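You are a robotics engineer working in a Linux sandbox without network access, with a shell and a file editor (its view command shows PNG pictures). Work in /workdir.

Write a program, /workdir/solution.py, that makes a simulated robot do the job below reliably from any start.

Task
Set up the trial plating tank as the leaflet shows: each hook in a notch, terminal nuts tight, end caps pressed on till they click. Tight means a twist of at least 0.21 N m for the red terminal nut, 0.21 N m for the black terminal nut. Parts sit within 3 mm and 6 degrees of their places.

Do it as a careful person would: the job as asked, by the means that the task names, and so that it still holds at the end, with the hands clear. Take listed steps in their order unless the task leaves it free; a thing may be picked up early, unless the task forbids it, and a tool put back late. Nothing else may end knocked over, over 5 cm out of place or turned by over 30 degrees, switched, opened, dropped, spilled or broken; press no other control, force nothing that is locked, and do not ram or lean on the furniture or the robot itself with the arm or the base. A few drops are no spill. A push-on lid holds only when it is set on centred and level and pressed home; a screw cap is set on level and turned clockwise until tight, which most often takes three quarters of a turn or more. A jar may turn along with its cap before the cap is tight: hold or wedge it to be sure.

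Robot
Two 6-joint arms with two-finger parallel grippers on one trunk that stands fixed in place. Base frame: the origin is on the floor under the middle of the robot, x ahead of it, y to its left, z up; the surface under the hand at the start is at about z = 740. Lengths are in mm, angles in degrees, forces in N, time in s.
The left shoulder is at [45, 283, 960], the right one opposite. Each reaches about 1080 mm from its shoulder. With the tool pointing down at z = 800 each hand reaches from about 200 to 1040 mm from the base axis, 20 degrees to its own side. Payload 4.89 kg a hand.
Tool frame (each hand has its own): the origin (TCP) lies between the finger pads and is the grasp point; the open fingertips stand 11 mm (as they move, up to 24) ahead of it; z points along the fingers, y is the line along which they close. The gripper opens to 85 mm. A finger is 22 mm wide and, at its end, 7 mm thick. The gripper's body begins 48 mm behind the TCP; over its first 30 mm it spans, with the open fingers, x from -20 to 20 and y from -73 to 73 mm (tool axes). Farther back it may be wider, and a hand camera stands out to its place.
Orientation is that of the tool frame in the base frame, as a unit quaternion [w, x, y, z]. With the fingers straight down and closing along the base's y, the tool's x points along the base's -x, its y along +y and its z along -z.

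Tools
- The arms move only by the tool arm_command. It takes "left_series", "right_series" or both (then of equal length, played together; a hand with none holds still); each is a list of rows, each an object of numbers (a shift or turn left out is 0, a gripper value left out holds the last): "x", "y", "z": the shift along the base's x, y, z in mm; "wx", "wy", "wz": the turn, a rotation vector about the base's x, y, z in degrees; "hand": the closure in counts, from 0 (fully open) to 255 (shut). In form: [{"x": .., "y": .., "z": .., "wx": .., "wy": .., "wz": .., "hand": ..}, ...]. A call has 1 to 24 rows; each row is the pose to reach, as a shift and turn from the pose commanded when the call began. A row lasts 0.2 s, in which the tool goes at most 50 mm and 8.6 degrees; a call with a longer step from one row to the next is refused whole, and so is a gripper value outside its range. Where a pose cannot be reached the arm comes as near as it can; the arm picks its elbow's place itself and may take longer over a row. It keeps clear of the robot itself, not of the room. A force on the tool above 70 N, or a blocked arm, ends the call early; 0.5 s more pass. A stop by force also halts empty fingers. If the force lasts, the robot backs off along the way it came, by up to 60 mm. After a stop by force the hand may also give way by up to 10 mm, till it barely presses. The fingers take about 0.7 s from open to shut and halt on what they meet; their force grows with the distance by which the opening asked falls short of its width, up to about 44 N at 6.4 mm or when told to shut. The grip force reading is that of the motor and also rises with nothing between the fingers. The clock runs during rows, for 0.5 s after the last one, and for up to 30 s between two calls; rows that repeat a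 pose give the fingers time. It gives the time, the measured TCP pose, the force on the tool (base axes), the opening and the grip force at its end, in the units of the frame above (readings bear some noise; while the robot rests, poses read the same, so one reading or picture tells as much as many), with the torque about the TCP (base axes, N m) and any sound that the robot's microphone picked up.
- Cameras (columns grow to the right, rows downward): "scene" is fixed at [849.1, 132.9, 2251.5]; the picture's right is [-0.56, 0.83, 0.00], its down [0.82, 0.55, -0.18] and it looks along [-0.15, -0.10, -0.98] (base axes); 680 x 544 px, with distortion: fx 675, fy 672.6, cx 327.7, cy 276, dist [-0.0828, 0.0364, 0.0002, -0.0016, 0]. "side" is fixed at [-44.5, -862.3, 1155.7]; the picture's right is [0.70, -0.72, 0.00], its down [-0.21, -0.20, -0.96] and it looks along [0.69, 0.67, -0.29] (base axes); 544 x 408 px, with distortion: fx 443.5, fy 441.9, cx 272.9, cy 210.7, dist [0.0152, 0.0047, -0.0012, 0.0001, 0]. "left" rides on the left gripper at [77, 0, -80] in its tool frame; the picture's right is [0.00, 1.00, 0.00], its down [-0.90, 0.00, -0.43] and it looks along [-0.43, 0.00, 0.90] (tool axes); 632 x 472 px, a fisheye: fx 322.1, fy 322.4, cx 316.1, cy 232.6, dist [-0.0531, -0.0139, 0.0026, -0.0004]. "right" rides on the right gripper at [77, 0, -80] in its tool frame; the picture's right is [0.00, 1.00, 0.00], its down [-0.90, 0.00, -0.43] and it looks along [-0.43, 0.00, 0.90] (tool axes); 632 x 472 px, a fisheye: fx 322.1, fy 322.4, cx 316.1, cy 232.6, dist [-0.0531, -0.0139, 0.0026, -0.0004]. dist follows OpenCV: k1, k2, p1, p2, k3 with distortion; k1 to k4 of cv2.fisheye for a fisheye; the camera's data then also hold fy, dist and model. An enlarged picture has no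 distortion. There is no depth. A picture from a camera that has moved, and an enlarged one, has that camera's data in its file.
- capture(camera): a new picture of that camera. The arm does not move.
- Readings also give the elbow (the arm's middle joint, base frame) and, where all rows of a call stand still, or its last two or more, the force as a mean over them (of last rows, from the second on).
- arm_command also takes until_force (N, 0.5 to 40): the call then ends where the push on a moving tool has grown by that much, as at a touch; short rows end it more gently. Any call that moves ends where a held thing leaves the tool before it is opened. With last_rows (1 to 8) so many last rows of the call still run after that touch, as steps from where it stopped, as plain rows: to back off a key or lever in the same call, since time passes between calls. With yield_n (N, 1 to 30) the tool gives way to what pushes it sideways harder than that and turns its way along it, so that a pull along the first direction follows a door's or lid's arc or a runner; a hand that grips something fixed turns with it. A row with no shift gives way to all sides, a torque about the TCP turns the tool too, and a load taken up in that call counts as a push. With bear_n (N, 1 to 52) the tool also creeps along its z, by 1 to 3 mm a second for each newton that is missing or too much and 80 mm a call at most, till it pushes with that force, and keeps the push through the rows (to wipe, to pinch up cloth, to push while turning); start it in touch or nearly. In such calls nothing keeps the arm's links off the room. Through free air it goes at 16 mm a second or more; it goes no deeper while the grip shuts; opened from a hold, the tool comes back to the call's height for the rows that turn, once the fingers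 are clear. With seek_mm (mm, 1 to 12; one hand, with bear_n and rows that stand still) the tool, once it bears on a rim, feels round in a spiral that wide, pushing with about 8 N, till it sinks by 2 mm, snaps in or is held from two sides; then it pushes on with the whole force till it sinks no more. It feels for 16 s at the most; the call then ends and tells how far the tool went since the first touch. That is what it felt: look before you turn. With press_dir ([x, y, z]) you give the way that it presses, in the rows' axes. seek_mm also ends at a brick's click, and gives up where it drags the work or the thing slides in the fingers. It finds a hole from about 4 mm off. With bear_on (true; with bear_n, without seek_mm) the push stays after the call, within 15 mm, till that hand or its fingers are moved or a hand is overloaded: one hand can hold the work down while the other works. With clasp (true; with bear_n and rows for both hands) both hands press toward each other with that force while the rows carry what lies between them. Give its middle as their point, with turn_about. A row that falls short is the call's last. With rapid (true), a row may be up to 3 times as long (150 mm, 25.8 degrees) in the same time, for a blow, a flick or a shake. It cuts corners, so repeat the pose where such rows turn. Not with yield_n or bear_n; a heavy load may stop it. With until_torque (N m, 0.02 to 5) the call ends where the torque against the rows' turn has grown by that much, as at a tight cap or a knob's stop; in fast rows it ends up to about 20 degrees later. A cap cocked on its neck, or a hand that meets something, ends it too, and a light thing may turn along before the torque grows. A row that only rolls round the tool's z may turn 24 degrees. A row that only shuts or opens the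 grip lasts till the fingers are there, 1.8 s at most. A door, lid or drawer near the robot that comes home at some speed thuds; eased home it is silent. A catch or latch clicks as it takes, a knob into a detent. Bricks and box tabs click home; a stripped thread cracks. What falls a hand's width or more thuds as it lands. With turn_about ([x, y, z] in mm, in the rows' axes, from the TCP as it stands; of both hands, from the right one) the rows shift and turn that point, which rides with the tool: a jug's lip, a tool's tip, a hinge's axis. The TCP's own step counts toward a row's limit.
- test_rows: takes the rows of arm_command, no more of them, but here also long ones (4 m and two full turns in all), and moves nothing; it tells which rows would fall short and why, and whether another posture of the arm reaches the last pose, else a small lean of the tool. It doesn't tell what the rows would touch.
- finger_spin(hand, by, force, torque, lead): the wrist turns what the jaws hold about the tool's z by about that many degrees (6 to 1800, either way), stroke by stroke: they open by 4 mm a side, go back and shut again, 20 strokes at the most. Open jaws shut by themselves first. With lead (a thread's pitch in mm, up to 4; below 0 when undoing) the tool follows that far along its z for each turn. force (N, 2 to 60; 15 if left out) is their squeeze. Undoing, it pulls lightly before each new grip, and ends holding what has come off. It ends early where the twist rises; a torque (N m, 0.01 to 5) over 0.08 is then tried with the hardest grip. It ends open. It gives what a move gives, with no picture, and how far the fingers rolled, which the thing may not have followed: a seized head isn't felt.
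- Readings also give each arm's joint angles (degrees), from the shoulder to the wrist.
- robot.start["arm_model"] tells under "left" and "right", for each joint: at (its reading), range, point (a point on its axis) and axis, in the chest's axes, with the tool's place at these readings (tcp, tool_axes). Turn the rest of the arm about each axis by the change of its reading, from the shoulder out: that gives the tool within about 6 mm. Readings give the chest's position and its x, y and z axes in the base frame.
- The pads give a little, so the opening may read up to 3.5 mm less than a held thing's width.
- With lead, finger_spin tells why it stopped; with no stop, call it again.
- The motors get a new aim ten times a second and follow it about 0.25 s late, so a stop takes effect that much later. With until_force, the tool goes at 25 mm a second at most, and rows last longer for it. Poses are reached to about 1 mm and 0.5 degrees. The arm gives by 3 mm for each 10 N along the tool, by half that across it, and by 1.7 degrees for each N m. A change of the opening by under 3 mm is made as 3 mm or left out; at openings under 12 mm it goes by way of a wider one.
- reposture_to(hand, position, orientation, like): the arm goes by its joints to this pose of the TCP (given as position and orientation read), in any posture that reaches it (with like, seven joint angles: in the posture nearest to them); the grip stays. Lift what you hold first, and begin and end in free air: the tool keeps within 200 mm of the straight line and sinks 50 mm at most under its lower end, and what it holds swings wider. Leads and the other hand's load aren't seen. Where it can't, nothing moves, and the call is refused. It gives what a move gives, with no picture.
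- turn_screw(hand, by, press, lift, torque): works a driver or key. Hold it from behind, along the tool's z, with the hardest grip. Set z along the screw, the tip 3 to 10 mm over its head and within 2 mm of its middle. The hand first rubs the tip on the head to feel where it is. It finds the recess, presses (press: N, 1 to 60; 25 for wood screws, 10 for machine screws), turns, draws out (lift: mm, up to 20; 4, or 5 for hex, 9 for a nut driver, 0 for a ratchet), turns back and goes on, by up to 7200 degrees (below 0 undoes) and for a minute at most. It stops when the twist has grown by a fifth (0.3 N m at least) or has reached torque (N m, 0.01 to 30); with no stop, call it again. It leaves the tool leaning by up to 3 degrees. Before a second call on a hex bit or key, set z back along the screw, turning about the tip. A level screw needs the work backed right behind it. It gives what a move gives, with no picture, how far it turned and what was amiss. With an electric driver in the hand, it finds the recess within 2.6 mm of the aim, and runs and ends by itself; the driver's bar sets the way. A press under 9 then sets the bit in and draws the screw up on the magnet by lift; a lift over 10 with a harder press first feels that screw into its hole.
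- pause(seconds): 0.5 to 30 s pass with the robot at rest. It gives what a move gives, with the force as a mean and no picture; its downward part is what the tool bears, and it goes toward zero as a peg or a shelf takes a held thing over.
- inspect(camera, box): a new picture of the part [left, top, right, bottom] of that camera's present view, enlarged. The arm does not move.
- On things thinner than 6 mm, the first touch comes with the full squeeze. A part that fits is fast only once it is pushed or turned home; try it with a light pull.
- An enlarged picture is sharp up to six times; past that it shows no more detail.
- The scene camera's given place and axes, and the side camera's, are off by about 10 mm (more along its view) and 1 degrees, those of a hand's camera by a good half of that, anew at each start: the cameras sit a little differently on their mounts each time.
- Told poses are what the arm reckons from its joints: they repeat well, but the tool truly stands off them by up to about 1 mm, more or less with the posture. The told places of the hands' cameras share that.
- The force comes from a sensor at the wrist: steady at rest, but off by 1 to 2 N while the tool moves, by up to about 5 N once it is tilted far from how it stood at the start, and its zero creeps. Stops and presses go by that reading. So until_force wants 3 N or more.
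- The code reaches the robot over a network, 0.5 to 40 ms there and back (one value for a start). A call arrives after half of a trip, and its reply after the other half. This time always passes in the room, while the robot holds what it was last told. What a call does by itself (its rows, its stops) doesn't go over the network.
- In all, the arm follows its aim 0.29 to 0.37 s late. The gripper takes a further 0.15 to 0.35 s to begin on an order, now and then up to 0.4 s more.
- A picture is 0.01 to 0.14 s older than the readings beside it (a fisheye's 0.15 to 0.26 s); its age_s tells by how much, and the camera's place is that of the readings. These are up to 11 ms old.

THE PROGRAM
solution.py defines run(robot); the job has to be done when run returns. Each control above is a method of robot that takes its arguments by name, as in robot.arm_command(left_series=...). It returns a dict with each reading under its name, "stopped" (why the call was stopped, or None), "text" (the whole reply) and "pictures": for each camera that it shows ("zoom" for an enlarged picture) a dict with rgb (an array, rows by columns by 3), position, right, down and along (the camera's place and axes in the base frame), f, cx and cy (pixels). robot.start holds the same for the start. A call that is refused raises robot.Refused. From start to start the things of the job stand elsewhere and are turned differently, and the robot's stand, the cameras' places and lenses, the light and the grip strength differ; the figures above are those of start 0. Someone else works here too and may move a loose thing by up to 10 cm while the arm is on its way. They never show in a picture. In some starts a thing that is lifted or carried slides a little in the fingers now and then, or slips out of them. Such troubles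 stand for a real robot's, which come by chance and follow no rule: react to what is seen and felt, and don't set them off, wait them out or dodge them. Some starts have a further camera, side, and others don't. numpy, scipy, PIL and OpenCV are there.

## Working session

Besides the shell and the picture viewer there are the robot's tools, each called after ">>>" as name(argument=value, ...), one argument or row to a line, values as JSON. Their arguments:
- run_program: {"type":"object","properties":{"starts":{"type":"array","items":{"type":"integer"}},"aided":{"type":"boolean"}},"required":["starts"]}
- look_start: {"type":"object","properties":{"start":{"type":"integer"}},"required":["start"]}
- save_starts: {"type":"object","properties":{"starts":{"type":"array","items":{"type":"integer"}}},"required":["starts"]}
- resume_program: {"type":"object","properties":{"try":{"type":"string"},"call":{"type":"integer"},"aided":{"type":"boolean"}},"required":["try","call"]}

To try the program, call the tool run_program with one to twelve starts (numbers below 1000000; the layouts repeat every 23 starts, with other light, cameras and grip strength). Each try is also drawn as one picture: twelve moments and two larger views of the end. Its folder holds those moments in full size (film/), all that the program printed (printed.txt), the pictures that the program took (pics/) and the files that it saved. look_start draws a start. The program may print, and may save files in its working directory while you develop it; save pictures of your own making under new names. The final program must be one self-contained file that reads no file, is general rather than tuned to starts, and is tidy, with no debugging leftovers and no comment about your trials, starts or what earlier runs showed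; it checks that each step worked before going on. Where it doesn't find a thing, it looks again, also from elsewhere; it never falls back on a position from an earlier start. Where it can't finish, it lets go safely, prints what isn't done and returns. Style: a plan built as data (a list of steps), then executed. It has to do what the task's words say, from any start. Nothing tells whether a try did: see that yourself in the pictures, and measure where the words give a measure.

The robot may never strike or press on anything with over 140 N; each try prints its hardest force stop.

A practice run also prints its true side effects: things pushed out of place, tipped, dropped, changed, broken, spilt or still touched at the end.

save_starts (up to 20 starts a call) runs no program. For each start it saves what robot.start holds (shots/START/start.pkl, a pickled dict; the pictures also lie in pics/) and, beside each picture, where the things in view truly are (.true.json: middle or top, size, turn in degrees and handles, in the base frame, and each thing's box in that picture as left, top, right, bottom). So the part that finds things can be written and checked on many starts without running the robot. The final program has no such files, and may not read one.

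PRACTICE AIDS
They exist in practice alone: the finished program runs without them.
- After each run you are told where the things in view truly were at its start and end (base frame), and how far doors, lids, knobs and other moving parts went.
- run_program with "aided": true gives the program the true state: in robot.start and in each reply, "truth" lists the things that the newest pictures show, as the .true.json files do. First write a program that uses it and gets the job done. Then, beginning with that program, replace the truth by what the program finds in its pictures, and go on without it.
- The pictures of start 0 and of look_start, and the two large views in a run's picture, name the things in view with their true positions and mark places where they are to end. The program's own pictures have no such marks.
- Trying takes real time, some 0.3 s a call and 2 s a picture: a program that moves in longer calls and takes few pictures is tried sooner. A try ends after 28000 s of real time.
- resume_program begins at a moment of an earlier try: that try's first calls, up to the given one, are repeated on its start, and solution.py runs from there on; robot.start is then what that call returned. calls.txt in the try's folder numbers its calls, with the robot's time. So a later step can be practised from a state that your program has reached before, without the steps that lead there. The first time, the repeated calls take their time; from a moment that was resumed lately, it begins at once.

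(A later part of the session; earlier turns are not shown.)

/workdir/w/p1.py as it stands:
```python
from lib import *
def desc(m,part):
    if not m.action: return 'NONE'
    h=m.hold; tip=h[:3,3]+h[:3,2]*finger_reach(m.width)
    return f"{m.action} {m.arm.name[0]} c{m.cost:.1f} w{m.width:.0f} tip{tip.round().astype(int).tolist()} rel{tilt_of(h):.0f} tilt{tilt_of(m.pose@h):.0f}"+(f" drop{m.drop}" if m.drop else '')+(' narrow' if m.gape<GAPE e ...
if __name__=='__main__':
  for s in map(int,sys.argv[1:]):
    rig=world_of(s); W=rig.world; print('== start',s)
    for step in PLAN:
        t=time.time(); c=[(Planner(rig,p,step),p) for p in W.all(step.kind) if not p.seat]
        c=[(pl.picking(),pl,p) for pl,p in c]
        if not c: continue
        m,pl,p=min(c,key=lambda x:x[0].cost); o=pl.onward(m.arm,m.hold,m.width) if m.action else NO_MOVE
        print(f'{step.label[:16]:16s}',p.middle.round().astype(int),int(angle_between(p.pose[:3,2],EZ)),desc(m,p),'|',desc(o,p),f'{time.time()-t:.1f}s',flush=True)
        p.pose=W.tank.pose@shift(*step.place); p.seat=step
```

```bash
cd /workdir; sed -n 20,105p src/70_grips.py; cat w/p4.py w/p5.py
```

```text
    if kind in SMALL:
        height, width = SHAPES[kind].bounds[1, 2], 2 * SHAPES[kind].bounds[1, 0]
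        return [((0, 0, 0.62 * height), ALL_ROUND, width), ((0, 0, height / 2), [EZ], height)]
    head, rod = {"heater": (26, 13.6), "thermometer": (32, 5.9), "air pipe": (24, 7.8)}[kind]
    return [((0, 0, 18 if kind == "heater" else 9), ALL_ROUND, head)] + [((0, 0, z), ALL_ROUND[::2], rod) for z in (-30, -60)]


def looseness(kind, holds, width):
    """A cost for each hold, from how little of the pads touches the part; infinite if it cannot be had."""
    shape, tip = SHAPES[kind], finger_reach(width)
    pad = np.array([(x, 0, tip - z) for x in range(-10, 11, 2) for z in np.r_[0.5:8, 9:36:2]])
    touch = np.all([shape.distance(apply(holds, pad + EY * side * (width / 2 - 0.5))) < 0 for side in SIDES], 0)
    weight = touch / np.maximum(touch.sum(1, keepdims=True), 1)
    centre = weight @ pad
    grasp = np.sqrt((weight * norm(pad - centre[:, None]) ** 2).sum(1)) + 0.1
    bite = (touch * (tip - pad[:, 2])).max(1) + 0.1
    lever = norm(apply(inverse(holds), shape.middle[None])[:, 0] - centre)
    cost = 7 / bite + (0.12 if kind in BARS else 0.025) * lever / grasp + 0.08 * np.abs(centre[:, 0])
    balls = gripper_balls(width + NARROW_GAPE, True)
    for back in (0, 20, 45):
        usable = np.nonzero((bite > 2) & np.isfinite(cost))[0]
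        gap = shape.distance(apply(holds[usable] @ shift(z=-back), balls[:, :3])) - balls[:, 3]
        cost[usable[gap.min(1) < 2.5]] = np.inf
    return np.where(bite > 2, cost, np.inf)


@cache
def grips(kind):
    """Holds, their widths and their costs."""
    found = []
    for anchor, axes, width in grip_sites(kind):
        ways = np.array([(apply(turn(axis, np.arange(0, 360, 15)), [EX if axis[2] else EZ])[:, 0], [axis] * 24) for axis in axes])
        z, y = ways.transpose(1, 0, 2, 3).reshape(2, -1, 3)
        depths = (-2, 1.5, 4, 7) if kind in SMALL + INSTRUMENTS else (0, 2, 3.5, 6, 10)
        holds = np.vstack([pose(frame(z, cross(y, z)), anchor + z * (depth - finger_reach(width))) for depth in depths])
        cost = looseness(kind, holds, width)
        holds, cost = holds[np.isfinite(cost)], cost[np.isfinite(cost)]
        found += [(holds @ turn(EZ, flip), np.full(len(cost), float(width)), cost) for flip in (0, 180)]
    return tuple(np.concatenate(column) for column in zip(*found))


def rests(kind):
    """The ways in which a part lies stable on the bench (which way is down in its frame), and how
    many further moves each of them calls for."""
    if kind in HANGERS:
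        return [((0, -89, -20.5), 0), (EY, 0.3), ((47.5, 0, 9), 0.3), ((-47.5, 0, 9), 0.3)]
    if kind in BARS:
        return [(-EZ, 0), (EZ, 1)]
    around = bearing(np.arange(0, 360, 15))
    if kind in SMALL:
        return [(-EZ, 0), (EZ, 2)] + [(way, 1) for way in around]
    slope = {"heater": 0.068, "thermometer": 0.138, "air pipe": 0.047}[kind]
    return [(way - slope * EZ, 0) for way in around]


@dataclass(eq=False)
class Step:
    """Seat a part of a kind at a place in the tank's frame."""
    label: str
    kind: str
    place: tuple

    @property
    def turns(self):
        """How the part may be turned about the vertical."""
        return (0,) if self.kind in HANGERS else (0, 180) if self.kind in BARS + ("heater",) else range(0, 360, 15)

    @property
    def entry(self):
        """How far over its seat the part is quite free."""
        return 125 if self.kind in HANGERS else 100 if self.kind in INSTRUMENTS else POST_TOP - self.place[2]

    @property
    def drops(self):
        """How far over its seat it may be let go."""
        return (0, 3, 6) if self.kind in HANGERS + INSTRUMENTS else (0,)


@dataclass
class Move:
    """What to do next with a part: pick, seat, pass or rest it. The part is to be at the pose, and
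    the arm's tool at the hold, its fingers open by gape more than the width."""
    cost: float
    action: str = None
    part: Thing = None
    arm: Arm = None
from p1 import *
for s in map(int,sys.argv[1:]):
    rig=world_of(s); W=rig.world; out=[]; t=time.time(); code=''
    for n,step in enumerate(PLAN):
        c=[(Planner(rig,p,step),p) for p in W.all(step.kind) if not p.seat]
        c=[(pl.picking(),pl,p) for pl,p in c]
        if not c: code+='?'; continue
        m,pl,p=min(c,key=lambda x:x[0].cost); o=pl.onward(m.arm,m.hold,m.width) if m.action else NO_MOVE
        code+=o.action[0] if o.action else 'X'
        if not o.action or m.cost>8: out.append(f'{n}:{p.kind}{p.middle.round().astype(int).tolist()}{"" if not o.action else round(m.cost)}')
        p.pose=W.tank.pose@shift(*step.place); p.seat=step
    print(s,code,f'{time.time()-t:.0f}s',' '.join(out),flush=True)
from p1 import *
def topview(W,hot,x=(500,1100),y=(-660,120),s=0.62,title=''):
    im=np.full((int((x[1]-x[0])*s),int((y[1]-y[0])*s),3),255,np.uint8); P=lambda X:(np.stack([y[1]-X[...,1],x[1]-X[...,0]],-1)*s*16).astype(int)
    for t in W.things:
        c=(0,0,255) if t in hot else (120,120,120)
        for l in t.shape.lines: p=P(apply(t.pose,l)); cv2.line(im,tuple(p[0]),tuple(p[1]),c,1,cv2.LINE_AA,4)
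        if t.kind=='tank':
            for l in rectangle(124.5,(-104.3,99),0): p=P(apply(t.pose,l)); cv2.line(im,tuple(p[0]),tuple(p[1]),(200,100,0),1,cv2.LINE_AA,4)
        if not len(t.shape.lines):
            for p in P(apply(t.pose,t.shape.points)): cv2.circle(im,tuple(p),10,c,-1,cv2.LINE_AA,4)
        if t in hot: cv2.putText(im,'%d'%angle_between(t.pose[:3,2],EZ)+('u' if t.pose[2,1]>0.5 else 'd' if t.pose[2,1]<-0.5 else ''),tuple(P(t.middle)//16+(8,-8)),0,0.45,(0,120,0),1)
    cv2.putText(im,title,(5,18),0,0.6,(0,0,0),2); cv2.rectangle(im,(0,0),im.shape[1::-1],(0,0,0),1); return im
if __name__=='__main__':
  for s in map(int,sys.argv[1:]):
    rig=world_of(s); W=rig.world
    while True:
        left=[p for p in W.things if p.kind in STOCK and p.kind not in FIXTURES]
        gone=0
        for p in left:
            if Planner(rig,p,None).picking().action: W.things.remove(p); gone+=1
        if not gone: break
    print(s,[(p.kind,p.middle.round().astype(int).tolist()) for p in left],flush=True)
    c=W.tank.middle; cv2.imwrite(f'w/tv{s:02d}.png',topview(W,left,(c[0]-170,c[0]+350),(c[1]-560,c[1]+200),title=str(s))) if left else None
```

```bash
cd /workdir; grep -n "def \|^class " src/50_lines.py src/55_detect.py; sed -n 1,140p src/55_detect.py
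```

```text
src/50_lines.py:5:def landmarks(view):
src/50_lines.py:28:def common_landmarks(views):
src/50_lines.py:46:def calibrate(arms, views):
src/50_lines.py:54:    def misses(x):
src/50_lines.py:76:def segments(view):
src/50_lines.py:91:def raise_lines(views, top, votes=2.3):
src/50_lines.py:134:def merged(lines, weights):
src/50_lines.py:151:def along_lines(lines, pitch):
src/55_detect.py:5:def corners(lines, reach):
src/55_detect.py:17:def distinct(poses, shape, count, apart=4.0):
src/55_detect.py:27:def corner_guesses(shape, lines, weights, shortest, admits, count):
src/55_detect.py:62:def rod_guesses(shape, lines, weights, views, admits):
src/55_detect.py:78:def spot_guesses(shape, spot, top):
src/55_detect.py:90:def colour_spots(views, top):
src/55_detect.py:108:def crossings(rays, top, within=7.0):
src/55_detect.py:134:def tint_of(points, views, others):
src/55_detect.py:159:def twins(kind, T):
src/55_detect.py:174:class Finder:
src/55_detect.py:177:    def __init__(self, world, views):
src/55_detect.py:182:    def lines(self):
src/55_detect.py:185:    def unexplained(self, height):
src/55_detect.py:196:    def spots(self, tint):
src/55_detect.py:205:    def possible(self, kind, poses, give=4.0, skip=()):
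src/55_detect.py:219:    def showing(self, shape, T, others, count):
src/55_detect.py:230:    def tested(self, kind, T, rough=False, skip=()):
src/55_detect.py:246:    def best_twin(self, kinds, T, skip=()):
src/55_detect.py:251:    def guesses(self, kind):
src/55_detect.py:272:    def find(self, kind, count, least):
src/55_detect.py:287:    def add(self, thing):
# ---------------------------------------------------------------------------------------------
# Finding things: guesses from corners, rods and spots of colour, tested against the pictures
# ---------------------------------------------------------------------------------------------

def corners(lines, reach):
    """For each two lines at right angles: their frame, the gap between them, and their spans in it."""
    ways, middles = unit(lines[:, 1] - lines[:, 0]), lines.mean(1)
    a, b = np.nonzero((np.abs(ways @ ways.T) < 0.1) & (cdist(middles, middles) < reach))
    longer = norm(lines[a, 1] - lines[a, 0]) > 0.8 * norm(lines[b, 1] - lines[b, 0])
    a, b = a[longer], b[longer]
    R = frame(cross(ways[a], ways[b]), ways[a])
    origin = middles[a] + ways[a] * ((middles[b] - middles[a]) * ways[a]).sum(1, keepdims=True)
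    spans = np.stack([((lines[k] - origin[:, None]) * R[:, None, :, axis]).sum(2) for axis, k in enumerate((a, b))], 1)
    return pose(R, origin), ((middles[b] - origin) * R[:, :, 2]).sum(1), spans


def distinct(poses, shape, count, apart=4.0):
    """The first so many poses that differ from each other."""
    marks, kept = apply(poses, np.array([shape.bounds[0], shape.bounds[1], shape.middle + 20 * EX])), []
    left = np.ones(len(poses), bool)
    while left.any() and len(kept) < count:
        kept.append(left.argmax())
        left &= norm(marks - marks[kept[-1]]).max(1) > apart
    return poses[kept]


def corner_guesses(shape, lines, weights, shortest, admits, count):
    """Poses that lay two edges of the shape on two of the lines, best first by the other lines they meet."""
    edges = shape.lines[norm(shape.lines[:, 1] - shape.lines[:, 0]) > shortest]
    own, own_gaps, own_spans = corners(np.vstack([edges, edges[:, ::-1]]), 1e4)
    lengths = norm(lines[:, 1] - lines[:, 0])
    usable = np.nonzero((lengths > shortest) & (lengths < 2.1 * shape.radius))[0]
    poses = [np.zeros((0, 4, 4))]
    for T, gap, spans in zip(*corners(lines[usable[np.argsort(-weights[usable])[:350]]], 1.2 * shape.radius)):
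        k = np.nonzero(np.abs(own_gaps - gap) < 1.6)[0]
        shared = np.minimum(own_spans[k, :, 1], spans[:, 1]) - np.maximum(own_spans[k, :, 0], spans[:, 0])
        alike = (shared > 0.8 * np.ptp(spans, axis=1)) & (shared > 0.3 * np.ptp(own_spans[k], axis=2))
        poses.append(T @ inverse(own[k[alike.all(1)]]))
    poses = np.concatenate(poses)
    poses = poses[admits(poses)]
    cell, low = 1.2, shape.bounds[0] - 4
    high = np.minimum(shape.bounds[1], shape.lines.max((0, 1))) + 4
    low = np.maximum(low, shape.lines.min((0, 1)) - 4)
    grid = np.zeros(((high - low) / cell).astype(int) + 1, np.uint8)
    for line in shape.lines:
        first, last = ((line.min(0) - low) / cell - 0.8).astype(int), ((line.max(0) - low) / cell + 1.8).astype(int)
        grid[tuple(map(slice, first, last))] |= np.uint8(1 << np.abs(line[1] - line[0]).argmax())
    points, whose = along_lines(lines, shape.radius / 14)
    ways, worth = unit(lines[:, 1] - lines[:, 0])[whose], np.minimum(weights, 12)[whose]
    middles, score = apply(poses, shape.middle[None])[:, 0], np.zeros(len(poses))
    patches = np.unique((middles // 25) @ (1, 1e3, 1e6), return_inverse=True)[1]
    for patch in range(patches.max(initial=-1) + 1):
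        members = np.nonzero(patches == patch)[0]
        near = norm(points - middles[members].mean(0)) < shape.radius + 15
        for k in np.array_split(members, len(members) // 300 + 1):
            at = np.clip(((apply(inverse(poses[k]), points[near]) - low) / cell).astype(int), 0, np.array(grid.shape) - 1)
            bits = (np.abs(ways[near] @ poses[k, :3, :3]) > 0.985) @ (1, 2, 4)
            score[k] = ((grid[at[..., 0], at[..., 1], at[..., 2]] & bits) > 0) @ worth[near]
    return distinct(poses[np.argsort(-score)[:20000]], shape, count)


def rod_guesses(shape, lines, weights, views, admits):
    """Poses that lay an instrument's rod along one of the lines, and its head on edges of the views."""
    length, poses = -shape.bounds[0, 2], [np.zeros((0, 4, 4))]
    spans = norm(lines[:, 1] - lines[:, 0])
    for k in [k for k in np.argsort(-weights * spans) if 20 < spans[k] < length + 5][:200]:
        for near, far in (lines[k], lines[k, ::-1]):
            axis = unit(near - far)
            poses.append(pose(frame(axis, cross(axis, (0.6, 0.1, 0.8))),
                              near + np.outer(np.arange(0, max(length - spans[k], 1), 5), axis)))
    poses = np.concatenate(poses)
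    poses = poses[admits(poses)]
    rims = np.nonzero(norm(shape.points[:, :2]) > 11)[0][::4]
    found = np.reshape([glance(shape.points[rims], shape.tangents[rims], poses, view, 1.8) for view in views], (len(views), -1))
    return distinct(poses[np.argsort(-np.nansum(found, 0) / (np.isfinite(found).sum(0) + 1))], shape, 60)


def spot_guesses(shape, spot, top):
    """Poses of a round part whose head is at the spot: upright, upside down, then lying."""
    head = np.array([0, 0, min(shape.bounds[1, 2] / 2, 13)])
    length = head[2] - shape.bounds[0, 2]
    rise = np.clip((spot[2] - top - 3) / length, 0, 0.9) if length > 40 else 0
    ways = bearing(np.arange(0, 360, 8 if length > 40 else 30)) * np.sqrt(1 - rise ** 2) + rise * EZ
    R = frame(np.vstack([EZ, -EZ, ways]), (0.6, 0.1, 0.8))
    poses = pose(R, spot - R @ head)
    lowest = apply(poses, shape.skin)[..., 2].min(1) - top
    return moved(poses, np.outer(lowest * (lowest < 5), -EZ))


def colour_spots(views, top):
    """Points in space at which several views show a small round patch of each tint."""
    peaks = {tint: [] for tint in ("red", "dark", "pale")}
    for number, view in enumerate(views):
        size = 7.5 * view.f / ((view.eye[2] - top) / max(-view.rays(view.size / 2)[2], 0.4))
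        shrink = min(1, 4 / size)
        lab = cv2.resize(view.lab(), None, fx=shrink, fy=shrink, interpolation=cv2.INTER_AREA)
        for tint, (blend, least) in zip(peaks, (((0, 1, 0), 5), ((-1, 0, -0.5), 5), ((0.1, 0, -1), 0.9))):
            smooth = cv2.GaussianBlur(lab @ np.float32(blend), (0, 0), size * shrink)
            xx, yy, xy = (cv2.Sobel(smooth, cv2.CV_32F, *order) / 4 for order in ((2, 0), (0, 2), (1, 1)))
            bulge = (-(xx + yy) / 2 - np.hypot((xx - yy) / 2, xy)) * 2 * (size * shrink) ** 2
            rows, columns = np.nonzero((bulge == cv2.dilate(bulge, np.ones((9, 9)))) & (bulge > least))
            best = np.argsort(-bulge[rows, columns])[:30]
            rays = view.rays((np.c_[columns, rows][best] + 0.5) / shrink - 0.5)
            peaks[tint] += [np.r_[number, view.eye, ray, b] for ray, b in zip(rays, bulge[rows, columns][best])]
    return {tint: crossings(np.array(rays).reshape(-1, 8), top) for tint, rays in peaks.items()}


def crossings(rays, top, within=7.0):
    """Points that sight lines (view number, eye, direction, strength) of several views pass, each
    with the sum of their strengths. Points just over the bench need fewer of them."""
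    number, eye, way = rays[:, 0], rays[:, 1:4], rays[:, 4:7]
    a, b = np.nonzero((number[:, None] < number) & (way @ way.T < 0.985))
    normal = cross(way[a], way[b])
    ranges = (cross(eye[b] - eye[a], way[b]) * normal).sum(1) / (normal * normal).sum(1)
    points = eye[a] + way[a] * ranges[:, None]
    points = points[(np.abs(((eye[b] - eye[a]) * unit(normal)).sum(1)) < 4) & (ranges > 80)
                    & (points[:, 2] > top + 18) & (points[:, 2] < top + 170)]
    low = eye + way * ((top + 11 - eye[:, 2]) / np.minimum(way[:, 2], -0.1))[:, None]
    points, bonus = np.vstack([low, points]), np.r_[np.full(len(low), 1.6), np.ones(len(points))]
    ranges = points @ way.T - (eye * way).sum(1)
    votes = np.maximum(1 - (cdist(points, eye, "sqeuclidean") - ranges ** 2) / within ** 2, 0) * bonus[:, None]
    found, sums = [], votes.sum(1)
    while len(points) and len(found) < 120 and sums.max() > 2.1:
        k = sums.argmax()
        used = votes[k] > 0
        across = np.eye(3) - way[used, :, None] * way[used, None]
        spot = low[used].mean(0) if k < len(low) else np.linalg.solve(across.sum(0), (across @ eye[used, :, None]).sum(0))[:, 0]
        found.append((spot, rays[used, 7].sum()))
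        sums -= votes[:, used].sum(1)
        votes[:, used] = 0
    return found


def tint_of(points, views, others):
    """What the thing at these points looks to be made of."""
    colours = [np.zeros((0, 3))]
    for view in views:
        columns, rows = view.project(points[view.sees(points, others)])[0].round().astype(int).T
        colours.append(view.rgb[rows, columns] + 4.0)
    colours = np.concatenate(colours)
```

```bash
cd /workdir; sed -n 140,300p src/55_detect.py; cat w/p1.py; python3 - <<'E'
import sys; sys.path.insert(0,'w')
import cv2,numpy as np,glob
ims=[cv2.imread(f) for f in sorted(glob.glob('w/tv*.png'))]
print(len(ims),ims[0].shape)
h,w=max(i.shape[0] for i in ims),max(i.shape[1] for i in ims)
ims=[cv2.resize(i,(w,h)) for i in ims]
for k,name in ((0,'a'),(12,'b')):
    sub=ims[k:k+12]; sub+= [np.zeros_like(ims[0])]*((-len(sub))%3)
    cv2.imwrite(f'w/{name}.png',np.vstack([np.hstack(sub[i:i+3]) for i in range(0,len(sub),3)]))
E
```

```text
    colours = np.concatenate(colours)
    if not len(colours):
        return None
    level = np.median([np.percentile(view.rgb[::16, ::16, 1], 75) for view in views])
    green, blue, light = np.median(np.c_[colours[:, 1:] / colours[:, :2], colours[:, 1] / level], axis=0)
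    if green < 0.74:
        return "red" if blue > 0.8 else "copper"
    if blue < 0.62:
        return "brass"
    return "blue" if green > 1.35 and blue > 1.25 else "dark" if light < 0.45 else "grey" if light < 0.8 else "pale"


STEEL = ("dark", "grey", "pale")
TINTS = {"heater": ("red",), "air pipe": ("blue",), "thermometer": STEEL + ("brass", "copper"),
         "anode bar": ("copper", "red"), "cathode bar": ("brass",), "red nut": ("red", "copper"),
         "black nut": STEEL[:2], "cap": STEEL[1:], "panel": ("brass",), "anode": STEEL}
SPOTS = {"heater": "red", "red nut": "red", "black nut": "dark", "cap": "pale"}


def twins(kind, T):
    """The pose and others that look much like it."""
    middle = SHAPES[kind].middle
    if kind in HANGERS:
        turns = [((0, 9.8, 0), EZ, 180), ((0, 9.8, -69.5), EY, 180), ((0, 9.8, -69.5), EX, 180)]
        turns += [((0, 9.8, -103.5), EX, angle) for angle in (-12, -6, 6, 12)]
    elif kind in BARS:
        turns = [(middle, EX, angle) for angle in (90, 180, 270)]
    elif kind == "heater":
        turns = [(middle, EZ, angle) for angle in range(30, 180, 30)]
    else:
        turns = [] if kind in INSTRUMENTS + FIXTURES else [(middle, EX, 180)]
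    return [T] + [T @ shift(*point) @ turn(axis, angle) @ shift(*np.negative(point)) for point, axis, angle in turns]


class Finder:
    """Finds things in one set of views."""

    def __init__(self, world, views):
        self.world, self.views = world, views
        self._lines = self._spots = None

    @property
    def lines(self):
        return self.unexplained(170)

    def unexplained(self, height):
        """Those lines in space, up to a height, that no known thing accounts for."""
        if self._lines is None:
            self._lines = raise_lines(self.views, self.world.top, 2.3 if len(self.views) > 9 else 1.7)
        lines, weights = self._lines
        points = np.linspace(lines[:, 0], lines[:, 1], 5, axis=1)
        gap = np.min([np.full(points.shape[:2], 99)] + [thing.shape.distance(apply(inverse(thing.pose), points))
                                                         for thing in self.world.things], 0)
        free = ((gap < 1.8).sum(1) < 4) & (points[..., 2].min(1) < self.world.top + height)
        return lines[free], weights[free]

    def spots(self, tint):
        """Spots of a tint that no known thing accounts for, the plainest first."""
        if self._spots is None:
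            self._spots = colour_spots(self.views, self.world.top)
        found = [(strength / (1 + sum(view.sees(spot[None], self.world.things)[0] for view in self.views)), spot)
                 for spot, strength in self._spots[tint] if 2 < self.world.gaps(spot[None], 0, bench=False, clutter=False)[0]
                 and self.world.gaps(spot[None], 0)[0] < 24]
        return [spot for _, spot in sorted(found, key=lambda pair: -pair[0])]

    def possible(self, kind, poses, give=4.0, skip=()):
        """Which poses stand in nothing else, and do not float."""
        if kind in FIXTURES:
            facing = (poses[:, 0, 0] > 0.8) | (kind != "shelf")
            return facing & (poses[:, 2, 2] > 0.997) & (np.abs(poses[:, 2, 3] - self.world.top) < 7)
        shape = SHAPES[kind]
        skin = apply(poses, shape.sparse_skin)
        lowest = skin[..., 2].min(1) - self.world.top
        result = (lowest > -give) & (lowest < 150)
        cores = apply(poses[result], shape.cores)
        result[result] = ((self.world.clearance(skin[result], 0, skip, far=22) < 20)
                          & (self.world.clearance(cores, 0, skip, far=2, clutter=False) > 1.5 - give))
        return result

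    def showing(self, shape, T, others, count):
        """The views that show most of a thing, from different sides."""
        points = apply(T, shape.points[::max(1, len(shape.points) // 24)])
        worth = np.array([view.sees(points, others).mean() for view in self.views])
        ways, chosen = unit(np.reshape([view.eye for view in self.views], (-1, 3)) - points.mean(0)), []
        while len(chosen) < count and worth.max(initial=0) > 0.04:
            chosen.append(worth.argmax())
            worth = worth * np.clip(angle_between(ways, ways[chosen[-1]]) / 30, 0.3, 1)
            worth[chosen] = 0
        return [self.views[k] for k in chosen]

    def tested(self, kind, T, rough=False, skip=()):
        """The thing that a guess leads to; its score is 0 if that cannot be."""
        shape, others = SHAPES[kind], self.world.without(*skip)
        views = self.showing(shape, T, others, 4 if rough else 12)
        slack = (20, 20, 5, 0.05, 0.05, 30) if kind in FIXTURES else FREE
        thin = max(1, len(shape.points) // (70 if rough else 500))
        T = slid(shape, T, views, others) if rough and kind in SMALL else T
        T, tally = fit(shape, T, views, others, (3, 1.5, 0.8) if rough else (2, 1.2, 0.7, 0.5), slack, thin=thin)
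        sound = len(views) > 1 and self.possible(kind, T[None], 2.5, skip)[0]
        sound = sound and (kind in FIXTURES or tint_of(apply(T, shape.cores), views, others) in TINTS[kind])
        thing = Thing(kind, shape, T, support(tally) * sound * (1.3 if kind == "thermometer" else 1))
        if sound and kind in NUTS and T[2, 2] < 0.9:
            boss = apply(T, 6.5 * bearing(np.arange(0, 360, 45)) - 0.1 * EZ)
            thing.score += 0.09 if tint_of(boss, views, others + [thing]) in ("brass", "copper") else -0.09
        return thing

    def best_twin(self, kinds, T, skip=()):
        found = [self.tested(kind, twin, False, skip) for kind in kinds for twin in twins(kind, T)
                 if self.possible(kind, twin[None], 6, skip)[0]]
        return max(found, key=lambda thing: thing.score, default=Thing(kinds[0], SHAPES[kinds[0]], T))

    def guesses(self, kind):
        """Batches of poses to try, the likeliest first."""
        shape, things = SHAPES[kind], self.world.things
        if len(shape.boxes):
            shortest, count = (30, 10) if kind in FIXTURES else (8, 70 if kind in HANGERS else 25)
            yield corner_guesses(shape, *self.lines, shortest, lambda poses: self.possible(kind, poses), count)
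        if kind in INSTRUMENTS:
            yield [stand.pose @ shift(0, y, 110.2) @ turn(EZ, roll)
                   for stand in self.world.all("stand") for y in (-58, 0, 58) for roll in (0, 60, 120)]
            yield rod_guesses(shape, *self.lines, self.views, lambda poses: self.possible(kind, poses, 6))
        if kind in SPOTS:
            probe, poses = SHAPES["cap"], []
            for rank, spot in enumerate(self.spots(SPOTS[kind])):
                T = pose(None, spot - probe.middle)
                if rank < 12 or tint_of(apply(T, probe.cores), self.showing(probe, T, things, 6), things) in TINTS[kind]:
                    poses.append(spot_guesses(shape, spot, self.world.top))
            poses = np.reshape(poses, (len(poses), -1 if poses else 3, 4, 4))
            for batch in (poses[:12, :2], poses[12:, 0], poses[:4, 2:], poses[4:24 if kind in SMALL else 0, 2:]):
                batch = batch.reshape(-1, 4, 4)
                yield batch[self.possible(kind, batch, 6)]

    def find(self, kind, count, least):
        """Add up to so many things of a kind to the world, and give them."""
        found = []
        for batch in self.guesses(kind):
            for guess in sorted((self.tested(kind, T, True) for T in batch), key=lambda thing: -thing.score)[:count + 8]:
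                if (guess.score > least - 0.1 and self.possible(kind, guess.pose[None], 2.5)[0]
                        and all(norm(guess.middle - other.middle) > 9 for other in self.world.all(kind))):
                    thing = self.best_twin([kind], guess.pose)
                    if thing.score > least:
                        self.add(thing)
                        found.append(thing)
                    if len(found) == count:
                        return found
        return found

    def add(self, thing):
        self.world.things.append(thing)
        if thing.kind == "tank":
            self.world.top = thing.pose[2, 3]
        if thing.kind == "shelf":
            self.world.things.append(Thing("leaflet", SHAPES["leaflet"], thing.pose @ LEAFLET_ON_SHELF))


from lib import *
def desc(m,part):
    if not m.action: return 'NONE'
    h=m.hold; tip=h[:3,3]+h[:3,2]*finger_reach(m.width)
    return f"{m.action} {m.arm.name[0]} c{m.cost:.1f} w{m.width:.0f} tip{tip.round().astype(int).tolist()} rel{tilt_of(h):.0f} tilt{tilt_of(m.pose@h):.0f}"+(f" drop{m.drop}" if m.drop else '')+(' narrow' if m.gape<GAPE else '')
if __name__=='__main__':
  for s in map(int,sys.argv[1:]):
    rig=world_of(s); W=rig.world; print('== start',s)
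    for step in PLAN:
        t=time.time(); c=[(Planner(rig,p,step),p) for p in W.all(step.kind) if not p.seat]
        c=[(pl.picking(),pl,p) for pl,p in c]
        if not c: continue
        m,pl,p=min(c,key=lambda x:x[0].cost); o=pl.onward(m.arm,m.hold,m.width) if m.action else NO_MOVE
        print(f'{step.label[:16]:16s}',p.middle.round().astype(int),int(angle_between(p.pose[:3,2],EZ)),desc(m,p),'|',desc(o,p),f'{time.time()-t:.1f}s',flush=True)
        p.pose=W.tank.pose@shift(*step.place); p.seat=step
21 (322, 471, 3)
```

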